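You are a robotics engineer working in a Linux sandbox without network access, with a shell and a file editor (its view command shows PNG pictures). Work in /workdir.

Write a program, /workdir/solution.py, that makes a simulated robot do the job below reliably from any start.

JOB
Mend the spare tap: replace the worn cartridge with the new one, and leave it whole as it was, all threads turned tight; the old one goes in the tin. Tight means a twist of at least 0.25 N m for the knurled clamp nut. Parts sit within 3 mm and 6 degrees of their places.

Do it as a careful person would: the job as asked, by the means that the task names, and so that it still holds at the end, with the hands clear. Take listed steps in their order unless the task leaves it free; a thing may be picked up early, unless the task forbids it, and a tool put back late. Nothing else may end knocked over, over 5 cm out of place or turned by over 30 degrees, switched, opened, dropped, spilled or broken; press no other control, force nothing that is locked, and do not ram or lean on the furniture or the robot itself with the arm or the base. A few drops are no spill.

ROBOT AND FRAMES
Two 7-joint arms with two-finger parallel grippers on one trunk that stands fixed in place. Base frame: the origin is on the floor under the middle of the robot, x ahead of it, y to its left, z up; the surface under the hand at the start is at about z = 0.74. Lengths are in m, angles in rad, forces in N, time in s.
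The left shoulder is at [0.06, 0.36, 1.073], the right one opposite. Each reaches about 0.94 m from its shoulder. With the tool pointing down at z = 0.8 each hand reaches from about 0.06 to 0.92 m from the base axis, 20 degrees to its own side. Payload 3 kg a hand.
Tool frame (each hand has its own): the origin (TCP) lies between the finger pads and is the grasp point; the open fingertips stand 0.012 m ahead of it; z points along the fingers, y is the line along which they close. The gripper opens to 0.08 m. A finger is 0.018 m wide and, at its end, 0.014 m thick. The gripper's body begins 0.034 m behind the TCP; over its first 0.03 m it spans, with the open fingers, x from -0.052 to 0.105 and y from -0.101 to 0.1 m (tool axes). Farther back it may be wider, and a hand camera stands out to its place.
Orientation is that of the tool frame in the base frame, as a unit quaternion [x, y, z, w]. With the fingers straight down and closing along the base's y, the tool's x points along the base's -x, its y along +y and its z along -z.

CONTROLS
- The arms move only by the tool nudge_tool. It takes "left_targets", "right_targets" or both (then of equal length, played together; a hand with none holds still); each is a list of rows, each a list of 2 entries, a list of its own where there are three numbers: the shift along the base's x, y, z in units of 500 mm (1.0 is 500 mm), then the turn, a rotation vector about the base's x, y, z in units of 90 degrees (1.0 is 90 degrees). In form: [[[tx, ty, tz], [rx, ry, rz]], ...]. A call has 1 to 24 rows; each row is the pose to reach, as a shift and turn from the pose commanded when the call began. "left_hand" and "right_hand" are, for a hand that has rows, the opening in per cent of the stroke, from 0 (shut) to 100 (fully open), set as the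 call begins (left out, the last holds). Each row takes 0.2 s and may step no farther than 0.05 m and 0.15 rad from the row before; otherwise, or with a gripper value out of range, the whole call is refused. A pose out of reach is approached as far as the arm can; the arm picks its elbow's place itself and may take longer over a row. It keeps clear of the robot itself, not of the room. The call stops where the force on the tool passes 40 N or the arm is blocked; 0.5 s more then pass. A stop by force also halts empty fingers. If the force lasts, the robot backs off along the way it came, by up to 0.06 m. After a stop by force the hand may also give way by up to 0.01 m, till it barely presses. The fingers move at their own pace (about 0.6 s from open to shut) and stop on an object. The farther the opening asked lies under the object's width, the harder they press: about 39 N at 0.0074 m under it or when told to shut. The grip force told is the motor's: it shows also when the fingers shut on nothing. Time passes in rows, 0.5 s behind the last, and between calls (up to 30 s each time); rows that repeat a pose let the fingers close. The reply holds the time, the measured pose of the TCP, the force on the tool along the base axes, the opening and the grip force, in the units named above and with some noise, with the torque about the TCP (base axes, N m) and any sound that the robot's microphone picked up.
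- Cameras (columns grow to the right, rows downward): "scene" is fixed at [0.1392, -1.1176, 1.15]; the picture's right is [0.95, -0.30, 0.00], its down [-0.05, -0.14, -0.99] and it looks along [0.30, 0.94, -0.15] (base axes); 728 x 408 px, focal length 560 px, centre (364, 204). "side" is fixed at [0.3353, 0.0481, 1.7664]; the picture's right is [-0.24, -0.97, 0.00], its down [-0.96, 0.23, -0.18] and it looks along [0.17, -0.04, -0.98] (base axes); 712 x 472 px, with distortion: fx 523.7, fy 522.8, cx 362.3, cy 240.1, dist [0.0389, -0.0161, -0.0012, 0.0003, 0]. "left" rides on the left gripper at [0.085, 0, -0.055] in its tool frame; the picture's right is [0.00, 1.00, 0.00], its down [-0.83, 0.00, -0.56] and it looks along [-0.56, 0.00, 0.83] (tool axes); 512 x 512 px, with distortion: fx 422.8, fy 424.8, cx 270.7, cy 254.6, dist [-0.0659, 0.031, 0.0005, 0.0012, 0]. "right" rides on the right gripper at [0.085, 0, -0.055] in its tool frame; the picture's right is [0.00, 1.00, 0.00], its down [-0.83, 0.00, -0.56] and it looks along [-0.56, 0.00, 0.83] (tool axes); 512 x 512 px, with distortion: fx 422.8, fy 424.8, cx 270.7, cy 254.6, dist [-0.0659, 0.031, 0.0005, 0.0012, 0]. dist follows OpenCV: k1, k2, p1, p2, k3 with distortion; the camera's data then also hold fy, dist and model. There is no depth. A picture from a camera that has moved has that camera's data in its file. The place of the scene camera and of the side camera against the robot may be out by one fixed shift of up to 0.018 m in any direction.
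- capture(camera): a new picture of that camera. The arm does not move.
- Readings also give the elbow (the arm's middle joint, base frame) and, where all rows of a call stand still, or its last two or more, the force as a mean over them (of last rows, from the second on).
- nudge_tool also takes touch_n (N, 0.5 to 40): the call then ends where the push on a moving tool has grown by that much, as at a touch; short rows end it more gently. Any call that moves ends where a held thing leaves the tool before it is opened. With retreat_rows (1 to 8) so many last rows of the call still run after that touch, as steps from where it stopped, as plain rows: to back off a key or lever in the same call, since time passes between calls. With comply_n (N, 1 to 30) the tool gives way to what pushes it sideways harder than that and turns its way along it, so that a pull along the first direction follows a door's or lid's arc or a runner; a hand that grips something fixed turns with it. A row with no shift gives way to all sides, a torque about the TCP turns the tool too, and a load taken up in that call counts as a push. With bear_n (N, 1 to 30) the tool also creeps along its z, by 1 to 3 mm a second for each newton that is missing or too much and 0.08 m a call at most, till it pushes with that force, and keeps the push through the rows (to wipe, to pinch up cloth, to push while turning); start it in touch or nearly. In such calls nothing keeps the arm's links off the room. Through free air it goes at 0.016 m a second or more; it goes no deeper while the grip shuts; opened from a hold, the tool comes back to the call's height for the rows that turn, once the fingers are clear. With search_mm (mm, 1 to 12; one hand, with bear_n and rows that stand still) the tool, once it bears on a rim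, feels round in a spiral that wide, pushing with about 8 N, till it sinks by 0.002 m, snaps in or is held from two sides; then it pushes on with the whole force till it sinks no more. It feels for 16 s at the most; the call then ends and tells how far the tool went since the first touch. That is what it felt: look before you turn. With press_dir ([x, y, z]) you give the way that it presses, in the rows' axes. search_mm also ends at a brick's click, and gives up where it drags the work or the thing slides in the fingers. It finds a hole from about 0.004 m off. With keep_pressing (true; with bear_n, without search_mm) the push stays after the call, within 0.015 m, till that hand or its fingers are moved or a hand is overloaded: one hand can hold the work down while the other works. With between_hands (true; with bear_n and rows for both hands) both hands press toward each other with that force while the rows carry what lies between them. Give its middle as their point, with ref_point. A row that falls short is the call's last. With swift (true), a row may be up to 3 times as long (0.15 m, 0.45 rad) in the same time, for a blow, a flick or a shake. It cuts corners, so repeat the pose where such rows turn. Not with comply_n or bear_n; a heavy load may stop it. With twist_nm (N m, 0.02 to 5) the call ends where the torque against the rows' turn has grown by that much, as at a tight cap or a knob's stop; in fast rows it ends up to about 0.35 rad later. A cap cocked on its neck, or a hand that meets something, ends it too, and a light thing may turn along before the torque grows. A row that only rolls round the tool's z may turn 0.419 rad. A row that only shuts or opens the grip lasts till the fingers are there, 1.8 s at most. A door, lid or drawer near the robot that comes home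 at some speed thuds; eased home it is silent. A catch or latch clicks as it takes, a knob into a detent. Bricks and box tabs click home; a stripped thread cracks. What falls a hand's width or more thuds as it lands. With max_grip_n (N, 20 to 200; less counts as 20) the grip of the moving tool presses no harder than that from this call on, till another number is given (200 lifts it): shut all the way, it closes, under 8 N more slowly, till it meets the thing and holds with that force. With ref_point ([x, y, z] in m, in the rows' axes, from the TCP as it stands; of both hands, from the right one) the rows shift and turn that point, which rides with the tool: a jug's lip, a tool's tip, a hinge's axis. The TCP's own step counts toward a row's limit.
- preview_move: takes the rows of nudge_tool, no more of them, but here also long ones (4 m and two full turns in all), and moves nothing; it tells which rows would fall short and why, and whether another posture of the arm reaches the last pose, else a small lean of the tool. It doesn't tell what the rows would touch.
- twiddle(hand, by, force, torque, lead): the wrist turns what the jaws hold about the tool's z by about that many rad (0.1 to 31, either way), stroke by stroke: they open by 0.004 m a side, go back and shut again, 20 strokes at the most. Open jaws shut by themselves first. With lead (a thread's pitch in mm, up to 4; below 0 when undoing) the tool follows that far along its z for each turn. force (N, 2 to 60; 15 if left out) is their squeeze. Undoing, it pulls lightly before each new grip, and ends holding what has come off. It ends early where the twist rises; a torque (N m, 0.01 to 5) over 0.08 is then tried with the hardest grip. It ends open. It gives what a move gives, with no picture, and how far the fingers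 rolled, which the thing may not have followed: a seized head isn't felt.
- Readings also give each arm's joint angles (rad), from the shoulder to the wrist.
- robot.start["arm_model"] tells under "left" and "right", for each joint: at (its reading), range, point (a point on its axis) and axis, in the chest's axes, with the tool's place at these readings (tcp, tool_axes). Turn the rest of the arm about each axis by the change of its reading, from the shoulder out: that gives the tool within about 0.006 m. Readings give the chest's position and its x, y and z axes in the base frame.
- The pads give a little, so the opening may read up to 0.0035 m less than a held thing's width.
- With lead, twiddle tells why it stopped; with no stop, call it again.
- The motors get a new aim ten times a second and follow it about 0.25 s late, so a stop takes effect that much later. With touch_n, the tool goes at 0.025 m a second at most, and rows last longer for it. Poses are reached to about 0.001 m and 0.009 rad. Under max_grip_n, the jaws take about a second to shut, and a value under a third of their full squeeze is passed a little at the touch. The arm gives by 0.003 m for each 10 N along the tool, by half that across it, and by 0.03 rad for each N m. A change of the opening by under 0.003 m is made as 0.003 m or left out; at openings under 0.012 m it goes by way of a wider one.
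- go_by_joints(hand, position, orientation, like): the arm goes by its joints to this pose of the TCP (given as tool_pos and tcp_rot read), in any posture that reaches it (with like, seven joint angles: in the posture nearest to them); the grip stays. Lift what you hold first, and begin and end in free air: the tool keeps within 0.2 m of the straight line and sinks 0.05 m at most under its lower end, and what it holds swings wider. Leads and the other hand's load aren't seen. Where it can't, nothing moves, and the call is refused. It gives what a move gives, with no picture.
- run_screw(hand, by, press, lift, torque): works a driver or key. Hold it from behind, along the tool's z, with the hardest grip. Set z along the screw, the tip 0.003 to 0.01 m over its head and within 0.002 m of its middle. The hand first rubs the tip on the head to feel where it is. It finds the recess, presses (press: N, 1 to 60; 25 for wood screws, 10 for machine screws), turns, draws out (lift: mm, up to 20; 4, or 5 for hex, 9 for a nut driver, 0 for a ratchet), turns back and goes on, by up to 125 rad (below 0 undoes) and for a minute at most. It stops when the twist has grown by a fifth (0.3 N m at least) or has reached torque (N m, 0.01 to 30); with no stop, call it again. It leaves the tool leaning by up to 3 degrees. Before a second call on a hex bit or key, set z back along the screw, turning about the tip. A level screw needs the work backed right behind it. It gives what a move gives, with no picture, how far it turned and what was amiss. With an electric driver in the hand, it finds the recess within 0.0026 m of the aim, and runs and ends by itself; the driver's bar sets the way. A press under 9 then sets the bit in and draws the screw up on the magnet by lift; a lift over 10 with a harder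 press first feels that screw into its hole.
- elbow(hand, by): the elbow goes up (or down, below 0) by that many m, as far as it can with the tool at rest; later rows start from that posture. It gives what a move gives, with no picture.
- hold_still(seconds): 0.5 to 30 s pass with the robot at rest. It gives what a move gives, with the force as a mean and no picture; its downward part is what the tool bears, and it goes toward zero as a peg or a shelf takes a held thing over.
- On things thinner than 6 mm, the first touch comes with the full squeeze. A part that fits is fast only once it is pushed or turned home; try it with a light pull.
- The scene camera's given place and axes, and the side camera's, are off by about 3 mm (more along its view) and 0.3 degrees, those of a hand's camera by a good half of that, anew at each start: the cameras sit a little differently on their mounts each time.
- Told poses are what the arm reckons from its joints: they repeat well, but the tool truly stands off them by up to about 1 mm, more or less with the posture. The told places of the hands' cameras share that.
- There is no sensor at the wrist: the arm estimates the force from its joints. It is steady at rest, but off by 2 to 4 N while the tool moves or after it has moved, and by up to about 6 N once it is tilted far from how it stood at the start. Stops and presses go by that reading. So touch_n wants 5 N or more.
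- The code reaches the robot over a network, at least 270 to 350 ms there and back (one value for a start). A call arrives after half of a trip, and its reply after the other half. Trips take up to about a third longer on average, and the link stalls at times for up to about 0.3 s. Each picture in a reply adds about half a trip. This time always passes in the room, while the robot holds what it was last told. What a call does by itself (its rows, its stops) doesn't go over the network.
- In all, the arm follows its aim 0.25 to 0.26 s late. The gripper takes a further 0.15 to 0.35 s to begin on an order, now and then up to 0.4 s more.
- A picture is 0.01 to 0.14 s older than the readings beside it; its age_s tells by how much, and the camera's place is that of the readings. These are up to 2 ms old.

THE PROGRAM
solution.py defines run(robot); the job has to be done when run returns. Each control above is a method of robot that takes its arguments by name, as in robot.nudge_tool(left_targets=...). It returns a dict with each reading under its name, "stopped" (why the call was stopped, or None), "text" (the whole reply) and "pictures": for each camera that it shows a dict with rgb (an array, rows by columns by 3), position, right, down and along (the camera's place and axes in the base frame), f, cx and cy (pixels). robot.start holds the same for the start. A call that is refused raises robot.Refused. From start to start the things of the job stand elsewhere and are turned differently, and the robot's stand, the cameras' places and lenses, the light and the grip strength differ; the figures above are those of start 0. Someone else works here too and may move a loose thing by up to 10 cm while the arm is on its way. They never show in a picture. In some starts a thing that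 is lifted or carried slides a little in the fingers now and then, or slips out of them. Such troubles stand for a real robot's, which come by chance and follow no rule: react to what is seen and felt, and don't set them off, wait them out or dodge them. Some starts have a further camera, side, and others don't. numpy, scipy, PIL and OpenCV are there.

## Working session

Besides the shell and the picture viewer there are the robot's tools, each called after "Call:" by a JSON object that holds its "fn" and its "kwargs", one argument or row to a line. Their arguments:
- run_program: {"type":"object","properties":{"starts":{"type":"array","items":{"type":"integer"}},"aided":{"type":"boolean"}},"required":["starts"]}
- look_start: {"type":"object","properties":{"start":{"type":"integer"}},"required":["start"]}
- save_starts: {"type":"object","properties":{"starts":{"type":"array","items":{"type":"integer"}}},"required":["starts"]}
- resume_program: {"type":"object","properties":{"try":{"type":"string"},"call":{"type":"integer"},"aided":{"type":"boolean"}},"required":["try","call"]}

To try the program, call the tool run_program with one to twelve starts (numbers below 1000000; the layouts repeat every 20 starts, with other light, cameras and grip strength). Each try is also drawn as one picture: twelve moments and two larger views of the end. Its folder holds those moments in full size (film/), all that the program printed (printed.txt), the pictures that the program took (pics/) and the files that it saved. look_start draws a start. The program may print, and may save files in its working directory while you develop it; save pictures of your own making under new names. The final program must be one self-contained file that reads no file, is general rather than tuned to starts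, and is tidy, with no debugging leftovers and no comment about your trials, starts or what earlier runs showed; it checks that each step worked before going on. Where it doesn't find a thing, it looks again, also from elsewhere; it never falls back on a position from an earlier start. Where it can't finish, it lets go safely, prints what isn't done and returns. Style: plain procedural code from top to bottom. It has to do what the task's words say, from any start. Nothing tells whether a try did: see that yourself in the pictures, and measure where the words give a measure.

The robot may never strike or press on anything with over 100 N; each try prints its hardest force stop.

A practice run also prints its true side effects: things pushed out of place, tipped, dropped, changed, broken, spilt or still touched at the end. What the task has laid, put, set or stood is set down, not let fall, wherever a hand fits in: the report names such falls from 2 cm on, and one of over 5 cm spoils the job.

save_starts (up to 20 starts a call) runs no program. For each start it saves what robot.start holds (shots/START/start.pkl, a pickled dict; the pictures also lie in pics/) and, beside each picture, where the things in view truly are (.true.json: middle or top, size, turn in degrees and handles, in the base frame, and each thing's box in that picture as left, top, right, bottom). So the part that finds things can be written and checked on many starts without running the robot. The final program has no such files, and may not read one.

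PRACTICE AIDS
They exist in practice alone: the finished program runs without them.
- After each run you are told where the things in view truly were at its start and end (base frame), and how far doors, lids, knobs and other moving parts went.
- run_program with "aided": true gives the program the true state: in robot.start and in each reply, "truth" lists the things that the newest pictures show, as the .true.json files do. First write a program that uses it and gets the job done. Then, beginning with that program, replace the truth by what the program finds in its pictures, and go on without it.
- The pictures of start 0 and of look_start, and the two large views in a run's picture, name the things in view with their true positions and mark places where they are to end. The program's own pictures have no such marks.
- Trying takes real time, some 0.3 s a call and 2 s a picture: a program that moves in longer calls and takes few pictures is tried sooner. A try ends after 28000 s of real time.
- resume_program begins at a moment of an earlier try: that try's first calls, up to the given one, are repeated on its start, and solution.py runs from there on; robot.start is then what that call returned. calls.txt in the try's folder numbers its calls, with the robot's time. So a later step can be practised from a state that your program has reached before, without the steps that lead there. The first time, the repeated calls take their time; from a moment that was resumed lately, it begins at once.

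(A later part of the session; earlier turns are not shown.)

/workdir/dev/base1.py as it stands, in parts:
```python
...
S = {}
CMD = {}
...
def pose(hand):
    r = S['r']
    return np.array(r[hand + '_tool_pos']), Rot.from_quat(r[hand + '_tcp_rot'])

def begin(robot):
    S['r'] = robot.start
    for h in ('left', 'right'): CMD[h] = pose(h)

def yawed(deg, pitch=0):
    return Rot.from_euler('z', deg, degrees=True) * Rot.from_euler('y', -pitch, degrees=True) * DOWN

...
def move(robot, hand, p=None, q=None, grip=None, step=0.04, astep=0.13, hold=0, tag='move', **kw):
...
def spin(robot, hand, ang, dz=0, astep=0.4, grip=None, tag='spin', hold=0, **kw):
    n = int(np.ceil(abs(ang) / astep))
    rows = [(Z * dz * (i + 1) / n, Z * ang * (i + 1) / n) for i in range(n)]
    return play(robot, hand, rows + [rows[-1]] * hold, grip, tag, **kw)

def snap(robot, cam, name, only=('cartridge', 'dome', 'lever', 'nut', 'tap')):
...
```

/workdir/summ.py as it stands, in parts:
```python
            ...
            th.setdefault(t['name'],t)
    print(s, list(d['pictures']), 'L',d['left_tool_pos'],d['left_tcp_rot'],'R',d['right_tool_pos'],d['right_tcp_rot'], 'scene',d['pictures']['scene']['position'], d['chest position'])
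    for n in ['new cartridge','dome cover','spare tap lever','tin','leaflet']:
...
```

```bash
cd /workdir; tail -1 runs/007_start0/calls.txt; head -22 runs/007_start0/printed.txt | cut -c1-170
cat dev/base1.py > solution.py; cat >> solution.py <<'E'

def run(robot):
    begin(robot)
    h = 'right'
    A = 3.8
    move(robot, h, CMD[h][0] - 0.0015 * Z)
    for i in range(8):
        if i: move(robot, h, grip=0, hold=0, tag='shut')
        spin(robot, h, -A, dz=-A / 6.283 * 0.0015, astep=0.2, hold=2, twist_nm=0.5)
        snap(robot, h, 'f%d' % i, only=('nut',))
        if S['r']['stopped']: break
        move(robot, h, grip=75, tag='open')
        spin(robot, h, A)
    for i in range(14):
        spin(robot, h, -0.03, astep=0.015, hold=3, tag='more')
        snap(robot, h, 'g', only=('nut',))
E
```

```text
153 268.7 s capture
move t=210.5 [0.45   0.28   1.1501] err [0.  0.  0.1] [-0.6 -0.  -0.2] F [-0.3, 1.1, -1.6] T [-0.22, -0.19, -0.1] w 0.08 g 0.2 j7 0.154
move t=213.3 [0.6418 0.0684 0.9892] err [-0.2 -0.6 -0.8] [-0.2  0.2 -0.3] F [1.7, -0.3, -2.1] T [-0.01, 0.24, -0.13] w 0.0092 g 38.6 j7 0.923
move t=215.2 [0.642  0.0692 0.82  ] err [0.  0.2 0. ] [-0.1  0.2 -0.2] F [0.9, -1.6, -1.5] T [0.28, 0.14, 0.0] w 0.0092 g 39.2 j7 0.983
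set t=217.7 [0.6423 0.069  0.8072] err [0. 0. 0.] [-0.1  0.3 -0.2] F [1.1, -0.8, -0.1] T [-0.02, 0.23, -0.09] w 0.0092 g 38.8 j7 0.984
      stopped in row 8 (right hand): the force on the tool changed by as much as was asked; the commanded pose now lies on the row's line, as far along as the tool got
open t=219.1 [0.6423 0.069  0.8072] err [0. 0. 0.] [-0.1  0.3 -0.2] F [1.2, -0.7, -0.6] T [-0.04, 0.22, -0.07] w 0.0403 g 0.0 j7 0.984
move t=220.7 [0.6416 0.0682 0.9295] err [-0.4 -0.8 -0.5] [ 0.1 -0.3  0.1] F [1.4, -2.9, -1.2] T [0.18, 0.25, 0.03] w 0.0403 g 0.1 j7 0.944
move t=222.8 [ 0.4285 -0.0372  0.9296] err [-0.5 -0.2 -0.4] [ 0.2 -0.5  0.2] F [-0.3, 0.4, -2.1] T [0.12, -0.05, 0.01] w 0.0403 g 0.0 j7 0.864
move t=225.2 [ 0.4287 -0.0372  0.8044] err [-0.3 -0.2 -0.6] [ 0.1 -0.2  0.2] F [0.9, -0.3, 0.8] T [-0.04, 0.18, -0.09] w 0.0403 g 0.1 j7 1.248
shut t=226.8 [ 0.4287 -0.0373  0.8045] err [-0.3 -0.3 -0.5] [ 0.1 -0.3  0.2] F [0.8, 0.1, 0.8] T [-0.13, 0.19, -0.07] w 0.0092 g 39.0 j7 1.248
   truth new cartridge [0.428, -0.037, 0.776] yaw -151.0 tilt 0 [0.74, 0.812]
   truth worn cartridge [0.64, 0.069, 0.78] yaw -91.0 tilt 0 [0.744, 0.816]
move t=229.6 [ 0.4295 -0.038   0.9593] err [ 0.5 -1.  -0.7] [ 0.2 -0.3  0.2] F [1.2, -0.7, -1.3] T [0.11, 0.17, 0.06] w 0.0092 g 39.0 j7 0.651
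move t=231.0 [ 0.5329 -0.0499  0.9596] err [-0.1  0.1 -0.4] [ 0.1 -0.2  0.2] F [1.0, -1.1, -0.6] T [0.03, 0.13, -0.08] w 0.0092 g 39.3 j7 0.869
move t=232.6 [ 0.5327 -0.0507  0.9115] err [-0.3 -0.7 -0.5] [ 0.1 -0.3  0.2] F [2.0, -0.1, -1.2] T [0.01, 0.37, -0.01] w 0.0092 g 38.9 j7 0.946
   truth new cartridge [0.532, -0.05, 0.883] yaw -151.0 tilt 0 [0.847, 0.919]
insert t=235.3 [ 0.5331 -0.0505  0.8996] err [ 0.1 -0.5 -0.4] [ 0.1 -0.3  0.2] F [0.6, 0.5, 0.7] T [-0.01, 0.05, 0.16] w 0.0092 g 39.2 j7 0.962
insert t=237.5 [ 0.5335 -0.0509  0.8878] err [ 0.5 -0.9 -0.2] [ 0.1 -0.3  0.2] F [0.2, 0.3, 0.8] T [0.0, 0.12, 0.18] w 0.0092 g 38.9 j7 0.977
insert t=239.7 [ 0.5332 -0.0509  0.8758] err [ 0.2 -0.9 -0.2] [ 0.1 -0.3  0.2] F [1.9, -1.7, -0.3] T [0.35, 0.41, 0.12] w 0.0092 g 39.2 j7 0.993
insert t=241.6 [ 0.5328 -0.0506  0.8696] err [0. 0. 0.] [ 0.1 -0.3  0.2] F [2.1, 0.7, 0.4] T [0.01, 0.35, 0.18] w 0.0092 g 38.9 j7 1.0
      stopped in row 5 (right hand): the force on the tool changed by as much as was asked; the commanded pose now lies on the row's line, as far along as the tool got
   truth new cartridge [0.533, -0.05, 0.841] yaw -151.0 tilt 0 [0.805, 0.877]
```

Call:
{"fn": "resume_program", "kwargs": {
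  "try": "007_start0",
  "call": 153,
  "aided": true
}}

```text
start 0: the program ran to its end; ended at 364 s after 56 calls; force stops 0; side effects: st nut is still touched; picture: runs/008_start0/film.png
truly, at the start (base frame, m): new cartridge middle [0.429, -0.037, 0.776], turned -151.0 degrees; dome cover middle [0.533, -0.05, 0.842], turned -90.0 degrees; spare tap lever middle [0.5, -0.05, 0.876], turned -90.0 degrees; scrap tray top [0.642, 0.069, 0.744], turned -91.0 degrees; swivel spout middle [0.48, 0.232, 0.825], turned -90.0 degrees; filter housing middle [0.623, 0.24, 0.798], turned -90.0 degrees; filter housing middle [0.623, 0.33, 0.798], turned -90.0 degrees; spout holder middle [0.498, 0.232, 0.751], turned -90.0 degrees; filter housing middle [0.623, 0.42, 0.798], turned -90.0 degrees; brown pizza box lid flap middle [0.685, -0.381, 0.741], turned to 0.0 degrees (shut 90.0, open 0.0); leaflet middle [0.851, -0.04, 0.873], turned -89.0 degrees; centring ring middle [0.383, 0.244, 0.746], turned -90.0 degrees; tin middle [0.642, 0.069, 0.753], turned -91.0 degrees; centring ring middle [0.383, 0.322, 0.746], turned -90.0 degrees
truly, at the end (base frame, m): new cartridge middle [0.533, -0.05, 0.841], turned -151.0 degrees; knurled clamp nut middle [0.533, -0.05, 0.839], turned -62.0 degrees; dome cover middle [0.56, -0.179, 0.759], turned -90.0 degrees; spare tap lever middle [0.417, -0.169, 0.753], turned -91.0 degrees; worn cartridge middle [0.64, 0.069, 0.78], turned -91.0 degrees; tin middle [0.642, 0.069, 0.753], turned -91.0 degrees; swivel spout middle [0.48, 0.232, 0.825], turned -90.0 degrees; spout holder middle [0.498, 0.232, 0.751], turned -90.0 degrees; filter housing middle [0.623, 0.24, 0.798], turned -90.0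 degrees; leaflet middle [0.851, -0.04, 0.873], turned -89.0 degrees; centring ring middle [0.383, 0.244, 0.746], turned -90.0 degrees; brown pizza box lid flap middle [0.685, -0.381, 0.741], turned to 0.0 degrees (shut 90.0, open 0.0); filter housing middle [0.623, 0.33, 0.798], turned -90.0 degrees; filter housing middle [0.623, 0.42, 0.798], turned -90.0 degrees; centring ring middle [0.383, 0.322, 0.746], turned -90.0 degrees; centring ring middle [0.383, 0.4, 0.746], turned -90.0 degrees
truly, parts that move: brown pizza box lid flap turns from 90 (shut) to 0 (open) degrees: 0 at the start, 0 to 0 on the way, 0 at the end; brown pizza box left lid wing turns from 90 (shut) to 0 (open) degrees: 0 at the start, 0 to 0 on the way, 0 at the end; brown pizza box lid turns from 90 (shut) to 0 (open) degrees: 0 at the start, 0 to 0 on the way, 0 at the end; brown pizza box right lid wing turns from 90 (shut) to 0 (open) degrees: 0 at the start, 0 to 0 on the way, 0 at the end
, 0.2] T [0.03, 0.14, 0.61] w 0.0488 g 39.1 j7 -1.372
   truth knurled clamp nut [0.533, -0.05, 0.839] yaw -60.0 tilt 0 [0.827, 0.852]
more t=342.9 [ 0.5336 -0.0502  0.844 ] err [ 0.4  0.  -0.8] [1.000e-01 3.000e-01 1.495e+02] F [0.8, -3.0, 0.3] T [0.65, -0.2, 0.95] w 0.0488 g 39.1 j7 -1.346
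   truth knurled clamp nut [0.533, -0.05, 0.839] yaw -60.0 tilt 0 [0.827, 0.852]
more t=345.3 [ 0.5335 -0.0501  0.844 ] err [ 0.3  0.1 -0.8] [  0.    0.3 147.6] F [0.1, -2.7, -1.9] T [-0.15, 0.56, 0.82] w 0.049 g 38.6 j7 -1.312
   truth knurled clamp nut [0.533, -0.05, 0.839] yaw -61.0 tilt 0 [0.827, 0.852]
more t=347.6 [ 0.5336 -0.0502  0.844 ] err [ 0.4  0.  -0.8] [ 1.000e-01 -2.000e-01  1.459e+02] F [-0.2, -2.3, 1.4] T [0.09, 0.27, 0.91] w 0.049 g 39.0 j7 -1.292
   truth knurled clamp nut [0.533, -0.05, 0.839] yaw -61.0 tilt 0 [0.827, 0.852]
more t=349.8 [ 0.534  -0.0505  0.844 ] err [ 0.8 -0.3 -0.8] [ 1.000e-01 -2.000e-01  1.436e+02] F [4.0, 0.2, -2.1] T [0.57, -0.29, 0.53] w 0.0493 g 39.0 j7 -1.255
   truth knurled clamp nut [0.533, -0.05, 0.839] yaw -61.0 tilt 0 [0.827, 0.852]
more t=352.1 [ 0.5336 -0.0502  0.8439] err [ 0.4  0.  -0.9] [ 0.000e+00 -1.000e-01  1.422e+02] F [6.9, 0.9, -1.9] T [-0.63, 0.75, 0.58] w 0.0493 g 39.0 j7 -1.227
   truth knurled clamp nut [0.533, -0.05, 0.839] yaw -61.0 tilt 0 [0.827, 0.852]
more t=354.4 [ 0.5333 -0.05    0.844 ] err [ 0.1  0.2 -0.8] [ 0.000e+00 -1.000e-01  1.405e+02] F [0.6, -2.2, -0.7] T [0.44, -0.24, 0.71] w 0.0493 g 39.2 j7 -1.199
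   truth knurled clamp nut [0.533, -0.05, 0.839] yaw -62.0 tilt 0 [0.827, 0.852]
more t=356.7 [ 0.5332 -0.0499  0.844 ] err [ 0.   0.3 -0.8] [  0.    0.  138.7] F [0.9, 3.6, -0.8] T [-0.16, -0.12, 0.32] w 0.0493 g 38.7 j7 -1.168
   truth knurled clamp nut [0.533, -0.05, 0.839] yaw -62.0 tilt 0 [0.827, 0.852]
more t=358.9 [ 0.5333 -0.0501  0.844 ] err [ 0.1  0.1 -0.8] [-0.000e+00  1.000e-01  1.368e+02] F [0.9, 2.7, -0.2] T [-0.35, 0.1, 0.43] w 0.049 g 38.8 j7 -1.136
   truth knurled clamp nut [0.533, -0.05, 0.839] yaw -62.0 tilt 0 [0.827, 0.852]
more t=361.3 [ 0.5331 -0.0499  0.844 ] err [-0.1  0.3 -0.8] [  0.    0.3 134.8] F [-1.1, 0.2, -0.2] T [0.55, -0.38, 0.21] w 0.049 g 38.9 j7 -1.103
   truth knurled clamp nut [0.533, -0.05, 0.839] yaw -62.0 tilt 0 [0.827, 0.852]
more t=363.6 [ 0.5334 -0.0501  0.8441] err [ 0.2  0.1 -0.7] [  0.    0.3 133.3] F [3.7, -0.2, -0.8] T [-0.45, 0.78, 0.31] w 0.049 g 38.9 j7 -1.077
   truth knurled clamp nut [0.533, -0.05, 0.839] yaw -62.0 tilt 0 [0.827, 0.852]
```

```bash
cd /workdir; head -44 runs/008_start0/printed.txt | cut -c1-190 | sed 's/e+00//g' | grep -v ^open; grep -c heard runs/008_start0/printed.txt; tail -1 runs/008_start0/calls.txt
```

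```text
move t=269.8 [ 0.5325 -0.0499  0.8504] err [0.  0.  1.5] [ -0.2  -0.  171.9] F [-0.8, -3.8, 3.1] T [0.01, 0.2, 0.2] w 0.049 g 38.9 j7 -1.723
spin t=274.8 [ 0.5337 -0.0505  0.8495] err [ 1.2 -0.6  1.5] [ -0.3   0.1 -46.3] F [1.3, -4.4, 3.4] T [0.17, 0.15, 0.07] w 0.049 g 38.5 j7 1.777
   truth knurled clamp nut [0.533, -0.05, 0.843] yaw 107.0 tilt 0 [0.83, 0.855]
spin t=280.5 [ 0.5332 -0.049   0.8485] err [0.7 0.9 0.5] [-1.000e-01 -1.000e-01  1.725e+02] F [1.6, -0.5, 0.3] T [-0.05, 0.31, 0.12] w 0.06 g 0.1 j7 -1.735
shut t=282.4 [ 0.5333 -0.0499  0.8483] err [0.8 0.  0.3] [ 0.000 -1.000e-01  1.719e+02] F [-1.9, -1.4, 0.8] T [-0.35, 0.04, 0.17] w 0.0493 g 39.0 j7 -1.726
spin t=287.4 [ 0.5331 -0.05    0.8472] err [ 0.6 -0.1  0.1] [  0.   -0.1 -46. ] F [0.4, -4.9, -1.9] T [0.13, 0.52, -0.05] w 0.0493 g 39.0 j7 1.775
   truth knurled clamp nut [0.533, -0.05, 0.842] yaw -111.0 tilt 0 [0.829, 0.854]
spin t=292.0 [ 0.5332 -0.0497  0.847 ] err [ 0.7  0.2 -0.1] [-1.000e-01  3.000e-01  1.723e+02] F [1.7, -0.3, -1.1] T [0.15, 0.23, -0.06] w 0.0602 g 0.0 j7 -1.726
shut t=293.9 [ 0.5334 -0.0501  0.8469] err [ 0.9 -0.2 -0.2] [-1.000e-01  3.000e-01  1.717e+02] F [0.2, -3.9, 0.1] T [0.24, 0.27, -0.04] w 0.0485 g 38.4 j7 -1.719
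spin t=300.4 [ 0.5331 -0.05    0.8461] err [ 0.6 -0.1 -0.1] [  0.    0.3 -46.1] F [-0.6, -4.6, 1.6] T [-0.23, 0.58, 0.12] w 0.0485 g 38.4 j7 1.773
   truth knurled clamp nut [0.533, -0.05, 0.841] yaw 31.0 tilt 0 [0.828, 0.853]
spin t=304.9 [ 0.5333 -0.0491  0.8466] err [0.8 0.8 0.4] [1.000e-01 4.000e-01 1.722e+02] F [2.3, 0.3, -0.4] T [-0.08, 0.3, 0.08] w 0.0605 g 0.1 j7 -1.721
shut t=306.9 [ 0.5333 -0.0501  0.8458] err [ 0.8 -0.2 -0.4] [  0.2   0.2 171.7] F [0.2, -2.6, -1.2] T [0.58, 0.0, 0.16] w 0.049 g 38.9 j7 -1.714
spin t=311.8 [ 0.533  -0.0499  0.845 ] err [ 0.5  0.  -0.3] [  0.1   0.2 -45.9] F [1.3, -2.8, -2.1] T [0.57, -0.25, 0.06] w 0.049 g 38.7 j7 1.778
   truth knurled clamp nut [0.533, -0.05, 0.84] yaw 174.0 tilt 0 [0.827, 0.852]
spin t=316.3 [ 0.5327 -0.0486  0.8455] err [0.2 1.3 0.2] [ -0.    0.2 172.1] F [0.1, -0.3, -1.8] T [-0.04, 0.07, 0.08] w 0.06 g 0.2 j7 -1.717
shut t=318.2 [ 0.533  -0.0501  0.8453] err [ 0.5 -0.2  0. ] [  0.2   0.2 171.9] F [-1.2, -4.5, -2.3] T [0.82, 0.0, 0.08] w 0.0493 g 38.8 j7 -1.714
spin t=323.1 [ 0.5331 -0.0501  0.8442] err [ 0.6 -0.2 -0.2] [  0.1   0.2 -45.9] F [0.6, -5.5, 1.0] T [-0.54, 0.76, 0.03] w 0.0493 g 38.5 j7 1.789
   truth knurled clamp nut [0.533, -0.05, 0.839] yaw -43.0 tilt 0 [0.827, 0.852]
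spin t=328.0 [ 0.5329 -0.0487  0.8452] err [0.4 1.2 0.8] [-1.000e-01  2.000e-01  1.721e+02] F [-1.3, -0.8, 0.0] T [0.18, -0.05, 0.08] w 0.0602 g 0.0 j7 -1.719
shut t=329.9 [ 0.5328 -0.0499  0.8447] err [0.3 0.  0.3] [1.000e-01 1.000e-01 1.717e+02] F [-0.2, -3.7, -0.1] T [-0.43, 0.28, -0.1] w 0.0485 g 39.1 j7 -1.714
spin t=331.3 [ 0.5332 -0.0502  0.8448] err [0. 0. 0.] [1.000e-01 1.000e-01 1.553e+02] F [2.5, 1.3, -0.5] T [-0.64, 0.57, -0.77] w 0.0485 g 38.6 j7 -1.44
      stopped in row 3 (right hand): the torque grew by the amount asked; the commanded pose is now the measured one
   truth knurled clamp nut [0.533, -0.05, 0.839] yaw -58.0 tilt 0 [0.827, 0.852]
more t=333.6 [ 0.5332 -0.0502  0.8445] err [ 0.   0.  -0.3] [1.000e-01 1.000e-01 1.554e+02] F [0.4, -3.8, -0.9] T [1.04, -0.18, 0.46] w 0.0485 g 38.5 j7 -1.442
   truth knurled clamp nut [0.533, -0.05, 0.839] yaw -58.0 tilt 0 [0.827, 0.852]
more t=335.8 [ 0.5333 -0.0503  0.8444] err [ 0.1 -0.1 -0.4] [1.000e-01 1.000e-01 1.543e+02] F [2.9, 0.4, -0.4] T [0.54, -0.31, 0.64] w 0.0485 g 38.5 j7 -1.426
   truth knurled clamp nut [0.533, -0.05, 0.839] yaw -59.0 tilt 0 [0.827, 0.852]
more t=338.1 [ 0.5335 -0.0501  0.8439] err [ 0.3  0.1 -0.9] [1.000e-01 0.000 1.528e+02] F [3.9, 1.4, 0.6] T [-0.58, 0.65, 0.68] w 0.0485 g 38.6 j7 -1.4
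   truth knurled clamp nut [0.533, -0.05, 0.839] yaw -60.0 tilt 0 [0.827, 0.852]
more t=340.5 [ 0.5335 -0.0501  0.8439] err [ 0.3  0.1 -0.9] [-0.00  1.00e-01  1.51e+02] F [3.7, 1.8, 0.2] T [0.03, 0.14, 0.61] w 0.0488 g 39.1 j7 -1.372
   truth knurled clamp nut [0.533, -0.05, 0.839] yaw -60.0 tilt 0 [0.827, 0.852]
more t=342.9 [ 0.5336 -0.0502  0.844 ] err [ 0.4  0.  -0.8] [1.000e-01 3.000e-01 1.495e+02] F [0.8, -3.0, 0.3] T [0.65, -0.2, 0.95] w 0.0488 g 39.1 j7 -1.346
   truth knurled clamp nut [0.533, -0.05, 0.839] yaw -60.0 tilt 0 [0.827, 0.852]
more t=345.3 [ 0.5335 -0.0501  0.844 ] err [ 0.3  0.1 -0.8] [  0.    0.3 147.6] F [0.1, -2.7, -1.9] T [-0.15, 0.56, 0.82] w 0.049 g 38.6 j7 -1.312
   truth knurled clamp nut [0.533, -0.05, 0.839] yaw -61.0 tilt 0 [0.827, 0.852]
more t=347.6 [ 0.5336 -0.0502  0.844 ] err [ 0.4  0.  -0.8] [ 1.000e-01 -2.000e-01  1.459e+02] F [-0.2, -2.3, 1.4] T [0.09, 0.27, 0.91] w 0.049 g 39.0 j7 -1.292
   truth knurled clamp nut [0.533, -0.05, 0.839] yaw -61.0 tilt 0 [0.827, 0.852]
more t=349.8 [ 0.534  -0.0505  0.844 ] err [ 0.8 -0.3 -0.8] [ 1.000e-01 -2.000e-01  1.436e+02] F [4.0, 0.2, -2.1] T [0.57, -0.29, 0.53] w 0.0493 g 39.0 j7 -1.255
0
209 363.9 s capture
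```

```bash
cd /workdir; sed -i 's/^DOWN = /np.set_printoptions(suppress=True)\nDOWN = /' dev/base1.py
cat dev/base1.py > solution.py; cat >> solution.py <<'E'

def run(robot):
    begin(robot)
    h = 'right'
    T = np.array([0.533, -0.05, 0])
    move(robot, h, grip=100, tag='open')
    move(robot, h, T + 0.93 * Z)
    spin(robot, h, -2.3)
    N = np.array([0.56, -0.179, 0])
    move(robot, h, N + 0.93 * Z, yawed(0))
    move(robot, h, N + 0.766 * Z, yawed(0), step=0.03, hold=1)
    move(robot, h, grip=0, tag='shut')
    move(robot, h, N + 0.93 * Z, yawed(0))
    move(robot, h, T + 0.93 * Z, yawed(0))
    move(robot, h, T + 0.89 * Z, step=0.01, hold=1)
    move(robot, h, T + 0.845 * Z, step=0.003, touch_n=6, tag='onto')
    snap(robot, h, 'h0', only=('dome',))
    for i in range(5):
        move(robot, h, CMD[h][0] - 0.002 * Z, step=0.001, hold=2, tag='press')
        snap(robot, h, 'h1', only=('dome',))
    move(robot, h, pose(h)[0], tag='ease')
    move(robot, h, CMD[h][0] + 0.0015 * Z, hold=2, tag='pull')
    move(robot, h, CMD[h][0] - 0.0015 * Z, hold=2, tag='ease')
    move(robot, h, grip=100, tag='open')
    move(robot, h, T + 0.93 * Z)
    N = np.array([0.45, -0.169, 0])
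    move(robot, h, N + 0.93 * Z, yawed(0), grip=70)
    move(robot, h, N + 0.756 * Z, yawed(0), step=0.03, hold=1)
    move(robot, h, grip=0, tag='shut')
    move(robot, h, N + 0.93 * Z, yawed(0))
    move(robot, h, T + 0.93 * Z, yawed(0))
    move(robot, h, T + 0.90 * Z, step=0.01, hold=1)
    move(robot, h, T + 0.875 * Z, step=0.002, touch_n=6, tag='onto')
    snap(robot, h, 'h2', only=('lever',))
    for i in range(5):
        move(robot, h, CMD[h][0] - 0.002 * Z, step=0.001, hold=2, tag='press')
        snap(robot, h, 'h3', only=('lever',))
    move(robot, h, pose(h)[0], tag='ease')
    move(robot, h, grip=70, tag='open')
    move(robot, h, T + 0.98 * Z)
    snap(robot, h, 'h4')
E
```

```text
(no output)
```

Call:
{"fn": "resume_program", "kwargs": {
  "try": "008_start0",
  "call": 209,
  "aided": true
}}

```text
start 0: the program ran to its end; ended at 434 s after 48 calls; force stops 0; side effects: none; picture: runs/009_start0/film.png
truly, at the start (base frame, m): new cartridge middle [0.429, -0.037, 0.776], turned -151.0 degrees; dome cover middle [0.533, -0.05, 0.842], turned -90.0 degrees; spare tap lever middle [0.5, -0.05, 0.876], turned -90.0 degrees; scrap tray top [0.642, 0.069, 0.744], turned -91.0 degrees; swivel spout middle [0.48, 0.232, 0.825], turned -90.0 degrees; filter housing middle [0.623, 0.24, 0.798], turned -90.0 degrees; filter housing middle [0.623, 0.33, 0.798], turned -90.0 degrees; spout holder middle [0.498, 0.232, 0.751], turned -90.0 degrees; filter housing middle [0.623, 0.42, 0.798], turned -90.0 degrees; brown pizza box lid flap middle [0.685, -0.381, 0.741], turned to 0.0 degrees (shut 90.0, open 0.0); leaflet middle [0.851, -0.04, 0.873], turned -89.0 degrees; centring ring middle [0.383, 0.244, 0.746], turned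 -90.0 degrees; tin middle [0.642, 0.069, 0.753], turned -91.0 degrees; centring ring middle [0.383, 0.322, 0.746], turned -90.0 degrees
truly, at the end (base frame, m): knurled clamp nut middle [0.533, -0.05, 0.839], turned -62.0 degrees; dome cover middle [0.533, -0.05, 0.842], turned -90.0 degrees; spare tap lever middle [0.5, -0.05, 0.876], turned -90.0 degrees; worn cartridge middle [0.64, 0.069, 0.78], turned -91.0 degrees; scrap tray top [0.642, 0.069, 0.744], turned -91.0 degrees; tin middle [0.642, 0.069, 0.753], turned -91.0 degrees; swivel spout middle [0.48, 0.232, 0.825], turned -90.0 degrees; leaflet middle [0.851, -0.04, 0.873], turned -89.0 degrees; filter housing middle [0.623, 0.24, 0.798], turned -90.0 degrees; spout holder middle [0.498, 0.232, 0.751], turned -90.0 degrees; filter housing middle [0.623, 0.33, 0.798], turned -90.0 degrees; centring ring middle [0.383, 0.244, 0.746], turned -90.0 degrees; filter housing middle [0.623, 0.42, 0.798], turned -90.0 degrees; centring ring middle [0.383, 0.322, 0.746], turned -90.0 degrees; centring ring middle [0.383, 0.4, 0.746], turned -90.0 degrees; brown pizza box lid flap middle [0.685, -0.381, 0.741], turned to 0.0 degrees (shut 90.0, open 0.0)
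truly, parts that move: brown pizza box lid flap turns from 90 (shut) to 0 (open) degrees: 0 at the start, 0 to 0 on the way, 0 at the end; brown pizza box left lid wing turns from 90 (shut) to 0 (open) degrees: 0 at the start, 0 to 0 on the way, 0 at the end; brown pizza box lid turns from 90 (shut) to 0 (open) degrees: 0 at the start, 0 to 0 on the way, 0 at the end; brown pizza box right lid wing turns from 90 (shut) to 0 (open) degrees: 0 at the start, 0 to 0 on the way, 0 at the end
move t=412.6 [ 0.5335 -0.0506  0.9301] err [ 0.5 -0.6  0.1] [ 0.1  0.1 -0.2] F [0.5, -0.7, -3.2] T [-0.12, 0.08, 0.04] w 0.0357 g 38.9 j7 0.923
move t=414.4 [ 0.5328 -0.0505  0.8999] err [-0.2 -0.5 -0.1] [ 0.2  0.1 -0.1] F [1.0, 0.2, -0.3] T [-0.06, 0.0, 0.18] w 0.0357 g 39.1 j7 0.962
onto t=417.6 [ 0.5328 -0.0501  0.8805] err [0. 0. 0.] [ 0.2  0.1 -0.2] F [0.4, 0.4, 0.8] T [0.03, 0.12, 0.12] w 0.0357 g 39.3 j7 0.998
      stopped in row 12 (right hand): the force on the tool changed by as much as was asked; the commanded pose now lies on the row's line, as far along as the tool got
   truth spare tap lever [0.5, -0.05, 0.877] yaw -91.0 tilt 0 [0.864, 0.891]
press t=419.9 [ 0.533  -0.0501  0.8804] err [0.2 0.  1.9] [ 0.2  0.1 -0.2] F [-0.2, -0.7, 5.3] T [0.07, 0.14, 0.11] w 0.0357 g 38.7 j7 0.998
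   truth spare tap lever [0.5, -0.05, 0.877] yaw -91.0 tilt 0 [0.864, 0.89]
press t=422.1 [ 0.5333 -0.0499  0.8803] err [0.5 0.2 3.8] [ 0.1  0.1 -0.1] F [-1.8, -2.2, 10.6] T [0.02, 0.14, 0.1] w 0.0357 g 39.3 j7 1.0
   truth spare tap lever [0.5, -0.049, 0.877] yaw -91.0 tilt 0 [0.864, 0.89]
press t=424.4 [ 0.5333 -0.0499  0.8802] err [0.5 0.2 5.7] [ 0.1  0.  -0.1] F [-3.3, -3.9, 15.7] T [0.04, 0.18, 0.12] w 0.0357 g 39.2 j7 1.0
   truth spare tap lever [0.5, -0.049, 0.877] yaw -90.0 tilt 0 [0.864, 0.89]
press t=426.6 [ 0.5333 -0.0499  0.8802] err [0.5 0.2 7.7] [ 0.1  0.  -0.1] F [-3.9, -4.3, 17.9] T [0.01, 0.17, 0.13] w 0.0357 g 38.9 j7 1.0
   truth spare tap lever [0.5, -0.049, 0.877] yaw -90.0 tilt 0 [0.864, 0.89]
press t=428.9 [ 0.5332 -0.0502  0.8791] err [ 0.4 -0.1  8.6] [ 0.1  0.  -0.1] F [-4.6, -6.6, 23.6] T [0.17, 0.36, 0.15] w 0.0357 g 39.2 j7 1.0
      heard: snap
   truth spare tap lever [0.5, -0.05, 0.876] yaw -90.0 tilt 0 [0.863, 0.889]
ease t=430.4 [ 0.5332 -0.0503  0.8791] err [ 0.  -0.1  0. ] [ 0.1  0.  -0.1] F [1.3, -1.2, 1.1] T [0.21, 0.2, 0.16] w 0.0357 g 38.6 j7 1.0
open t=431.8 [ 0.5332 -0.0502  0.879 ] err [ 0.   0.  -0.1] [ 0.1  0.  -0.1] F [0.9, -0.6, 0.8] T [0.24, 0.22, 0.14] w 0.0558 g 0.0 j7 1.0
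move t=433.2 [ 0.5328 -0.0504  0.9791] err [-0.2 -0.4 -0.9] [ 0.1 -0.1 -0.2] F [3.0, 0.2, -0.2] T [-0.04, 0.53, -0.01] w 0.0558 g 0.1 j7 0.855
   truth knurled clamp nut [0.533, -0.05, 0.839] yaw -62.0 tilt 0 [0.827, 0.852]
   truth dome cover [0.533, -0.05, 0.842] yaw -90.0 tilt 0 [0.823, 0.86]
   truth spare tap lever [0.5, -0.05, 0.876] yaw -90.0 tilt 0 [0.863, 0.889]
   truth worn cartridge [0.64, 0.069, 0.78] yaw -91.0 tilt 0 [0.744, 0.816]
```

```bash
cd /workdir; cat runs/009_start0/printed.txt | cut -c1-170 | grep -v ^move
```

```text
open t=365.4 [ 0.5332 -0.0502  0.8441] err [0. 0. 0.] [  0.    0.3 132.4] F [2.0, -1.3, -0.9] T [0.11, 0.29, 0.06] w 0.0798 g 0.0 j7 -1.065
spin t=369.0 [ 0.5332 -0.0501  0.9303] err [ 0.2 -0.1  0.3] [0.5 0.2 0.1] F [2.2, 0.0, -0.9] T [0.08, 0.31, -0.04] w 0.0798 g 0.0 j7 0.925
shut t=374.9 [ 0.5598 -0.1787  0.7664] err [-0.2  0.3  0.4] [ 0.1 -0.3 -0.5] F [2.0, -0.5, -0.1] T [0.1, 0.19, 0.01] w 0.0563 g 39.4 j7 0.944
onto t=384.4 [ 0.5332 -0.0496  0.8504] err [0. 0. 0.] [ 0.1 -0.3 -0.5] F [1.9, 0.0, -0.8] T [-0.06, 0.31, -0.04] w 0.0563 g 38.8 j7 1.045
      stopped in row 16 (right hand): the force on the tool changed by as much as was asked; the commanded pose now lies on the row's line, as far along as the tool got
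   truth dome cover [0.533, -0.049, 0.843] yaw -90.0 tilt 0 [0.824, 0.861]
press t=386.6 [ 0.5333 -0.0496  0.8503] err [0.1 0.  1.9] [ 0.1 -0.3 -0.5] F [1.0, -1.2, 4.0] T [-0.07, 0.37, -0.01] w 0.0563 g 39.3 j7 1.045
   truth dome cover [0.533, -0.049, 0.843] yaw -90.0 tilt 0 [0.824, 0.861]
press t=388.9 [ 0.5334 -0.0496  0.8503] err [0.2 0.  3.9] [ 0.  -0.3 -0.5] F [-0.6, -2.1, 9.2] T [-0.11, 0.35, -0.02] w 0.0563 g 39.1 j7 1.045
   truth dome cover [0.533, -0.049, 0.843] yaw -90.0 tilt 0 [0.824, 0.861]
press t=391.2 [ 0.5336 -0.0495  0.8502] err [0.4 0.1 5.8] [ 0.  -0.3 -0.5] F [-1.5, -3.6, 14.1] T [-0.13, 0.41, -0.01] w 0.0563 g 38.9 j7 1.045
   truth dome cover [0.533, -0.049, 0.843] yaw -90.0 tilt 0 [0.824, 0.861]
press t=393.5 [ 0.5336 -0.0494  0.8501] err [0.4 0.2 7.7] [ 0.  -0.3 -0.5] F [-2.9, -4.5, 19.0] T [-0.18, 0.43, -0.02] w 0.0563 g 39.0 j7 1.045
   truth dome cover [0.534, -0.049, 0.842] yaw -90.0 tilt 0 [0.824, 0.861]
press t=395.8 [ 0.5332 -0.05    0.8494] err [ 0.  -0.4  9. ] [ 0.  -0.3 -0.5] F [-5.3, -4.8, 22.4] T [-0.17, 0.32, -0.07] w 0.0563 g 38.5 j7 1.045
      heard: snap
   truth dome cover [0.533, -0.05, 0.842] yaw -90.0 tilt 0 [0.823, 0.86]
ease t=397.3 [ 0.5333 -0.05    0.8494] err [0.1 0.  0. ] [ 0.1 -0.3 -0.5] F [0.0, 0.3, 0.5] T [-0.1, 0.12, -0.05] w 0.0563 g 39.5 j7 1.045
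pull t=398.7 [ 0.5333 -0.05    0.8494] err [ 0.1  0.  -1.5] [ 0.1 -0.3 -0.5] F [0.3, 0.9, -3.4] T [-0.09, 0.12, -0.07] w 0.0563 g 39.2 j7 1.045
ease t=400.1 [ 0.5333 -0.05    0.8494] err [0.1 0.  0. ] [ 0.1 -0.3 -0.5] F [0.0, 0.4, -0.5] T [-0.11, 0.17, -0.08] w 0.0563 g 39.5 j7 1.045
open t=401.5 [ 0.5333 -0.05    0.8494] err [0.1 0.  0. ] [ 0.1 -0.3 -0.5] F [0.2, 0.7, -0.2] T [-0.12, 0.19, -0.06] w 0.08 g 0.0 j7 1.045
shut t=408.8 [ 0.4496 -0.1696  0.756 ] err [-0.4 -0.6  0. ] [ 0.1  0.2 -0.2] F [0.8, -0.2, 0.0] T [-0.06, 0.18, -0.04] w 0.0357 g 38.9 j7 1.143
onto t=417.6 [ 0.5328 -0.0501  0.8805] err [0. 0. 0.] [ 0.2  0.1 -0.2] F [0.4, 0.4, 0.8] T [0.03, 0.12, 0.12] w 0.0357 g 39.3 j7 0.998
      stopped in row 12 (right hand): the force on the tool changed by as much as was asked; the commanded pose now lies on the row's line, as far along as the tool got
   truth spare tap lever [0.5, -0.05, 0.877] yaw -91.0 tilt 0 [0.864, 0.891]
press t=419.9 [ 0.533  -0.0501  0.8804] err [0.2 0.  1.9] [ 0.2  0.1 -0.2] F [-0.2, -0.7, 5.3] T [0.07, 0.14, 0.11] w 0.0357 g 38.7 j7 0.998
   truth spare tap lever [0.5, -0.05, 0.877] yaw -91.0 tilt 0 [0.864, 0.89]
press t=422.1 [ 0.5333 -0.0499  0.8803] err [0.5 0.2 3.8] [ 0.1  0.1 -0.1] F [-1.8, -2.2, 10.6] T [0.02, 0.14, 0.1] w 0.0357 g 39.3 j7 1.0
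   truth spare tap lever [0.5, -0.049, 0.877] yaw -91.0 tilt 0 [0.864, 0.89]
press t=424.4 [ 0.5333 -0.0499  0.8802] err [0.5 0.2 5.7] [ 0.1  0.  -0.1] F [-3.3, -3.9, 15.7] T [0.04, 0.18, 0.12] w 0.0357 g 39.2 j7 1.0
   truth spare tap lever [0.5, -0.049, 0.877] yaw -90.0 tilt 0 [0.864, 0.89]
press t=426.6 [ 0.5333 -0.0499  0.8802] err [0.5 0.2 7.7] [ 0.1  0.  -0.1] F [-3.9, -4.3, 17.9] T [0.01, 0.17, 0.13] w 0.0357 g 38.9 j7 1.0
   truth spare tap lever [0.5, -0.049, 0.877] yaw -90.0 tilt 0 [0.864, 0.89]
press t=428.9 [ 0.5332 -0.0502  0.8791] err [ 0.4 -0.1  8.6] [ 0.1  0.  -0.1] F [-4.6, -6.6, 23.6] T [0.17, 0.36, 0.15] w 0.0357 g 39.2 j7 1.0
      heard: snap
   truth spare tap lever [0.5, -0.05, 0.876] yaw -90.0 tilt 0 [0.863, 0.889]
ease t=430.4 [ 0.5332 -0.0503  0.8791] err [ 0.  -0.1  0. ] [ 0.1  0.  -0.1] F [1.3, -1.2, 1.1] T [0.21, 0.2, 0.16] w 0.0357 g 38.6 j7 1.0
open t=431.8 [ 0.5332 -0.0502  0.879 ] err [ 0.   0.  -0.1] [ 0.1  0.  -0.1] F [0.9, -0.6, 0.8] T [0.24, 0.22, 0.14] w 0.0558 g 0.0 j7 1.0
   truth knurled clamp nut [0.533, -0.05, 0.839] yaw -62.0 tilt 0 [0.827, 0.852]
   truth dome cover [0.533, -0.05, 0.842] yaw -90.0 tilt 0 [0.823, 0.86]
   truth spare tap lever [0.5, -0.05, 0.876] yaw -90.0 tilt 0 [0.863, 0.889]
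   truth worn cartridge [0.64, 0.069, 0.78] yaw -91.0 tilt 0 [0.744, 0.816]
```

```bash
cd /workdir; cat > dev/meas.py <<'E'
import pickle, numpy as np, cv2
def load(f):
    p=pickle.load(open(f,'rb')); return undist(p)
def undist(p):
    f=p['f']; fy=p.get('fy',f)
    K=np.array([[f,0,p['cx']-.5],[0,fy,p['cy']-.5],[0,0,1]])
    img=cv2.undistort(p['rgb'],K,np.array(p.get('dist',np.zeros(5)),float))
    return dict(img=img,K=K,R=np.array([p['right'],p['down'],p['along']]),c=np.array(p['position']))
def ortho(v,o,ex,ey,w,h,res):
    # plane through o with image axes ex, ey
    ex=np.array(ex,float);ey=np.array(ey,float)
    M=v['K']@v['R']@np.stack([ex*res,ey*res,np.array(o)-v['c']],1)
    return cv2.warpPerspective(v['img'],M,(w,h),flags=cv2.WARP_INVERSE_MAP|cv2.INTER_CUBIC)
def grid(im,res,step,x0,y0,sx=1,sy=1):
    im=im.copy(); n=step/res
    ov=im.copy()
    for i in range(int(im.shape[1]/n)+1):
        cv2.line(ov,(int(round(i*n)),0),(int(round(i*n)),im.shape[0]),(0,255,0),1)
    for i in range(int(im.shape[0]/n)+1):
        cv2.line(ov,(0,int(round(i*n))),(im.shape[1],int(round(i*n))),(0,255,0),1)
    im=cv2.addWeighted(im,0.75,ov,0.25,0)
    for i in range(0,int(im.shape[1]/n)+1,2): cv2.putText(im,'%d'%round(1000*(x0+sx*i*step)),(int(i*n)+2,12),0,0.4,(255,0,0),1)
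    for i in range(0,int(im.shape[0]/n)+1,2): cv2.putText(im,'%d'%round(1000*(y0+sy*i*step)),(2,int(i*n)-2),0,0.4,(255,0,0),1)
    return im
E
python3 - <<'E'
import sys; sys.path.insert(0,'/workdir/dev')
from meas import *
v=load('/workdir/runs/002_start0/tap3.pkl')
a=grid(ortho(v,[0.533-0.14,-0.05,0.92],[1,0,0],[0,0,-1],1200,760,0.00025),0.00025,0.01,-0.14,0.92,1,-1)
d=pickle.load(open('/workdir/shots/0/start.pkl','rb'))
v=undist(d['pictures']['side'])
b=grid(ortho(v,[0.533+0.4,-0.05+0.45,0.74],[0,-1,0],[-1,0,0],800,760,0.001),0.001,0.05,0.45,0.4,-1,-1)
cv2.imwrite('/tmp/m1.png',np.hstack([a,b])[:,:,::-1])
E
```

```text
(no output)
```

View /tmp/m1.png

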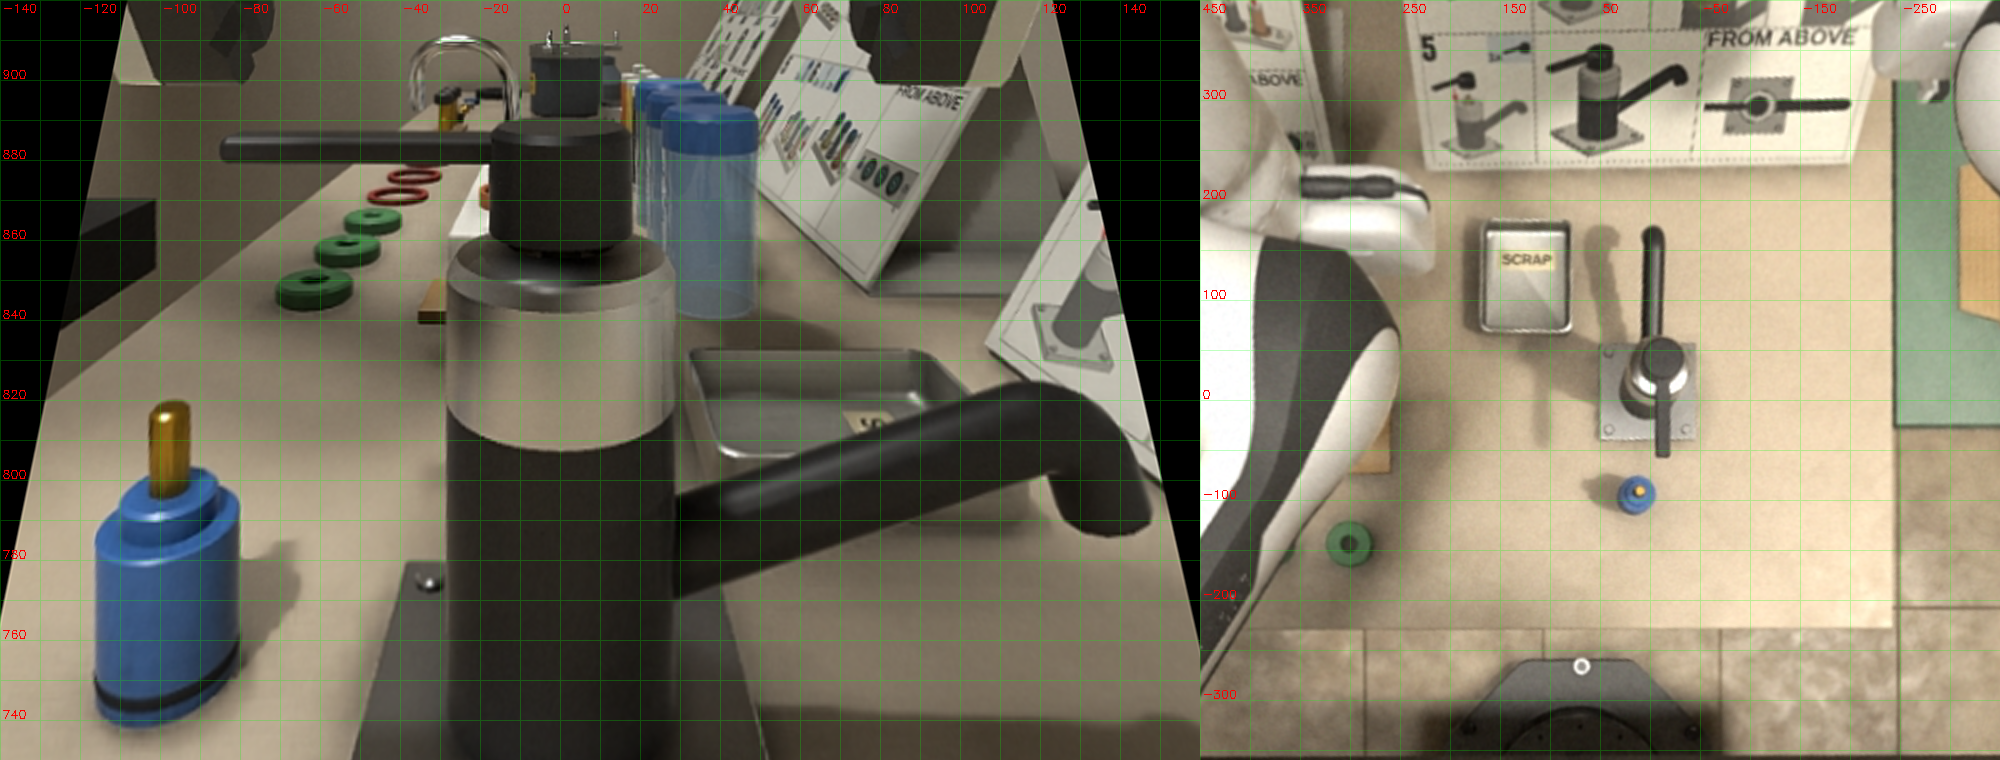

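```bash
cd /workdir; sed -n '128,136p;148,153p' runs/007_start0/calls.txt | tr '\n' ';'; echo; sed -n '210,257p' runs/009_start0/calls.txt | tr '\n' ';'
cat dev/base1.py > solution.py; cat >> solution.py <<'E'

def run(robot):
    begin(robot)
    h = 'right'
    T = np.array([0.533, -0.05, 0])
    z0 = pose(h)[0][2]
    w = S['r']['right_grip_width']
    zend = 0.868 if w < 0.02 else 0.848 if w > 0.04 else 0.878
    q = CMD[h][1]
    for off in [(0.001, 0), (0, 0.001), (-0.002, 0), (0, -0.002), (0.003, 0), (0, 0.003), (-0.004, 0)]:
        o = np.array([*off, 0])
        move(robot, h, T + o + z0 * Z, q, step=0.01, hold=1, tag='above %s' % (off,))
        move(robot, h, T + o + zend * Z, q, step=0.003, touch_n=8, tag='   down')
    move(robot, h, T + z0 * Z, q, step=0.01, hold=1)
    snap(robot, h, 'x')
E
```

```text
128 226.8 s nudge_tool;129 227.1 s capture;130 229.6 s nudge_tool;131 231.0 s nudge_tool;132 232.6 s nudge_tool;133 232.9 s capture;134 235.3 s nudge_tool;135 237.5 s nudge_tool;136 239.7 s nudge_tool;148 259.3 s nudge_tool;149 261.8 s nudge_tool;150 264.7 s nudge_tool;151 265.0 s capture;152 268.4 s nudge_tool;153 268.7 s capture;
210 365.4 s nudge_tool;211 367.0 s nudge_tool;212 369.0 s nudge_tool;213 370.6 s nudge_tool;214 372.8 s nudge_tool;215 374.9 s nudge_tool;216 376.7 s nudge_tool;217 378.3 s nudge_tool;218 380.4 s nudge_tool;219 384.4 s nudge_tool;220 384.7 s capture;221 386.6 s nudge_tool;222 386.9 s capture;223 388.9 s nudge_tool;224 389.2 s capture;225 391.2 s nudge_tool;226 391.5 s capture;227 393.5 s nudge_tool;228 393.8 s capture;229 395.8 s nudge_tool;230 396.1 s capture;231 397.3 s nudge_tool;232 398.7 s nudge_tool;233 400.1 s nudge_tool;234 401.5 s nudge_tool;235 402.9 s nudge_tool;236 404.6 s nudge_tool;237 406.9 s nudge_tool;238 408.8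 s nudge_tool;239 410.8 s nudge_tool;240 412.6 s nudge_tool;241 414.4 s nudge_tool;242 417.6 s nudge_tool;243 417.9 s capture;244 419.9 s nudge_tool;245 420.2 s capture;246 422.1 s nudge_tool;247 422.4 s capture;248 424.4 s nudge_tool;249 424.7 s capture;250 426.6 s nudge_tool;251 426.9 s capture;252 428.9 s nudge_tool;253 429.3 s capture;254 430.4 s nudge_tool;255 431.8 s nudge_tool;256 433.2 s nudge_tool;257 433.6 s capture;
```

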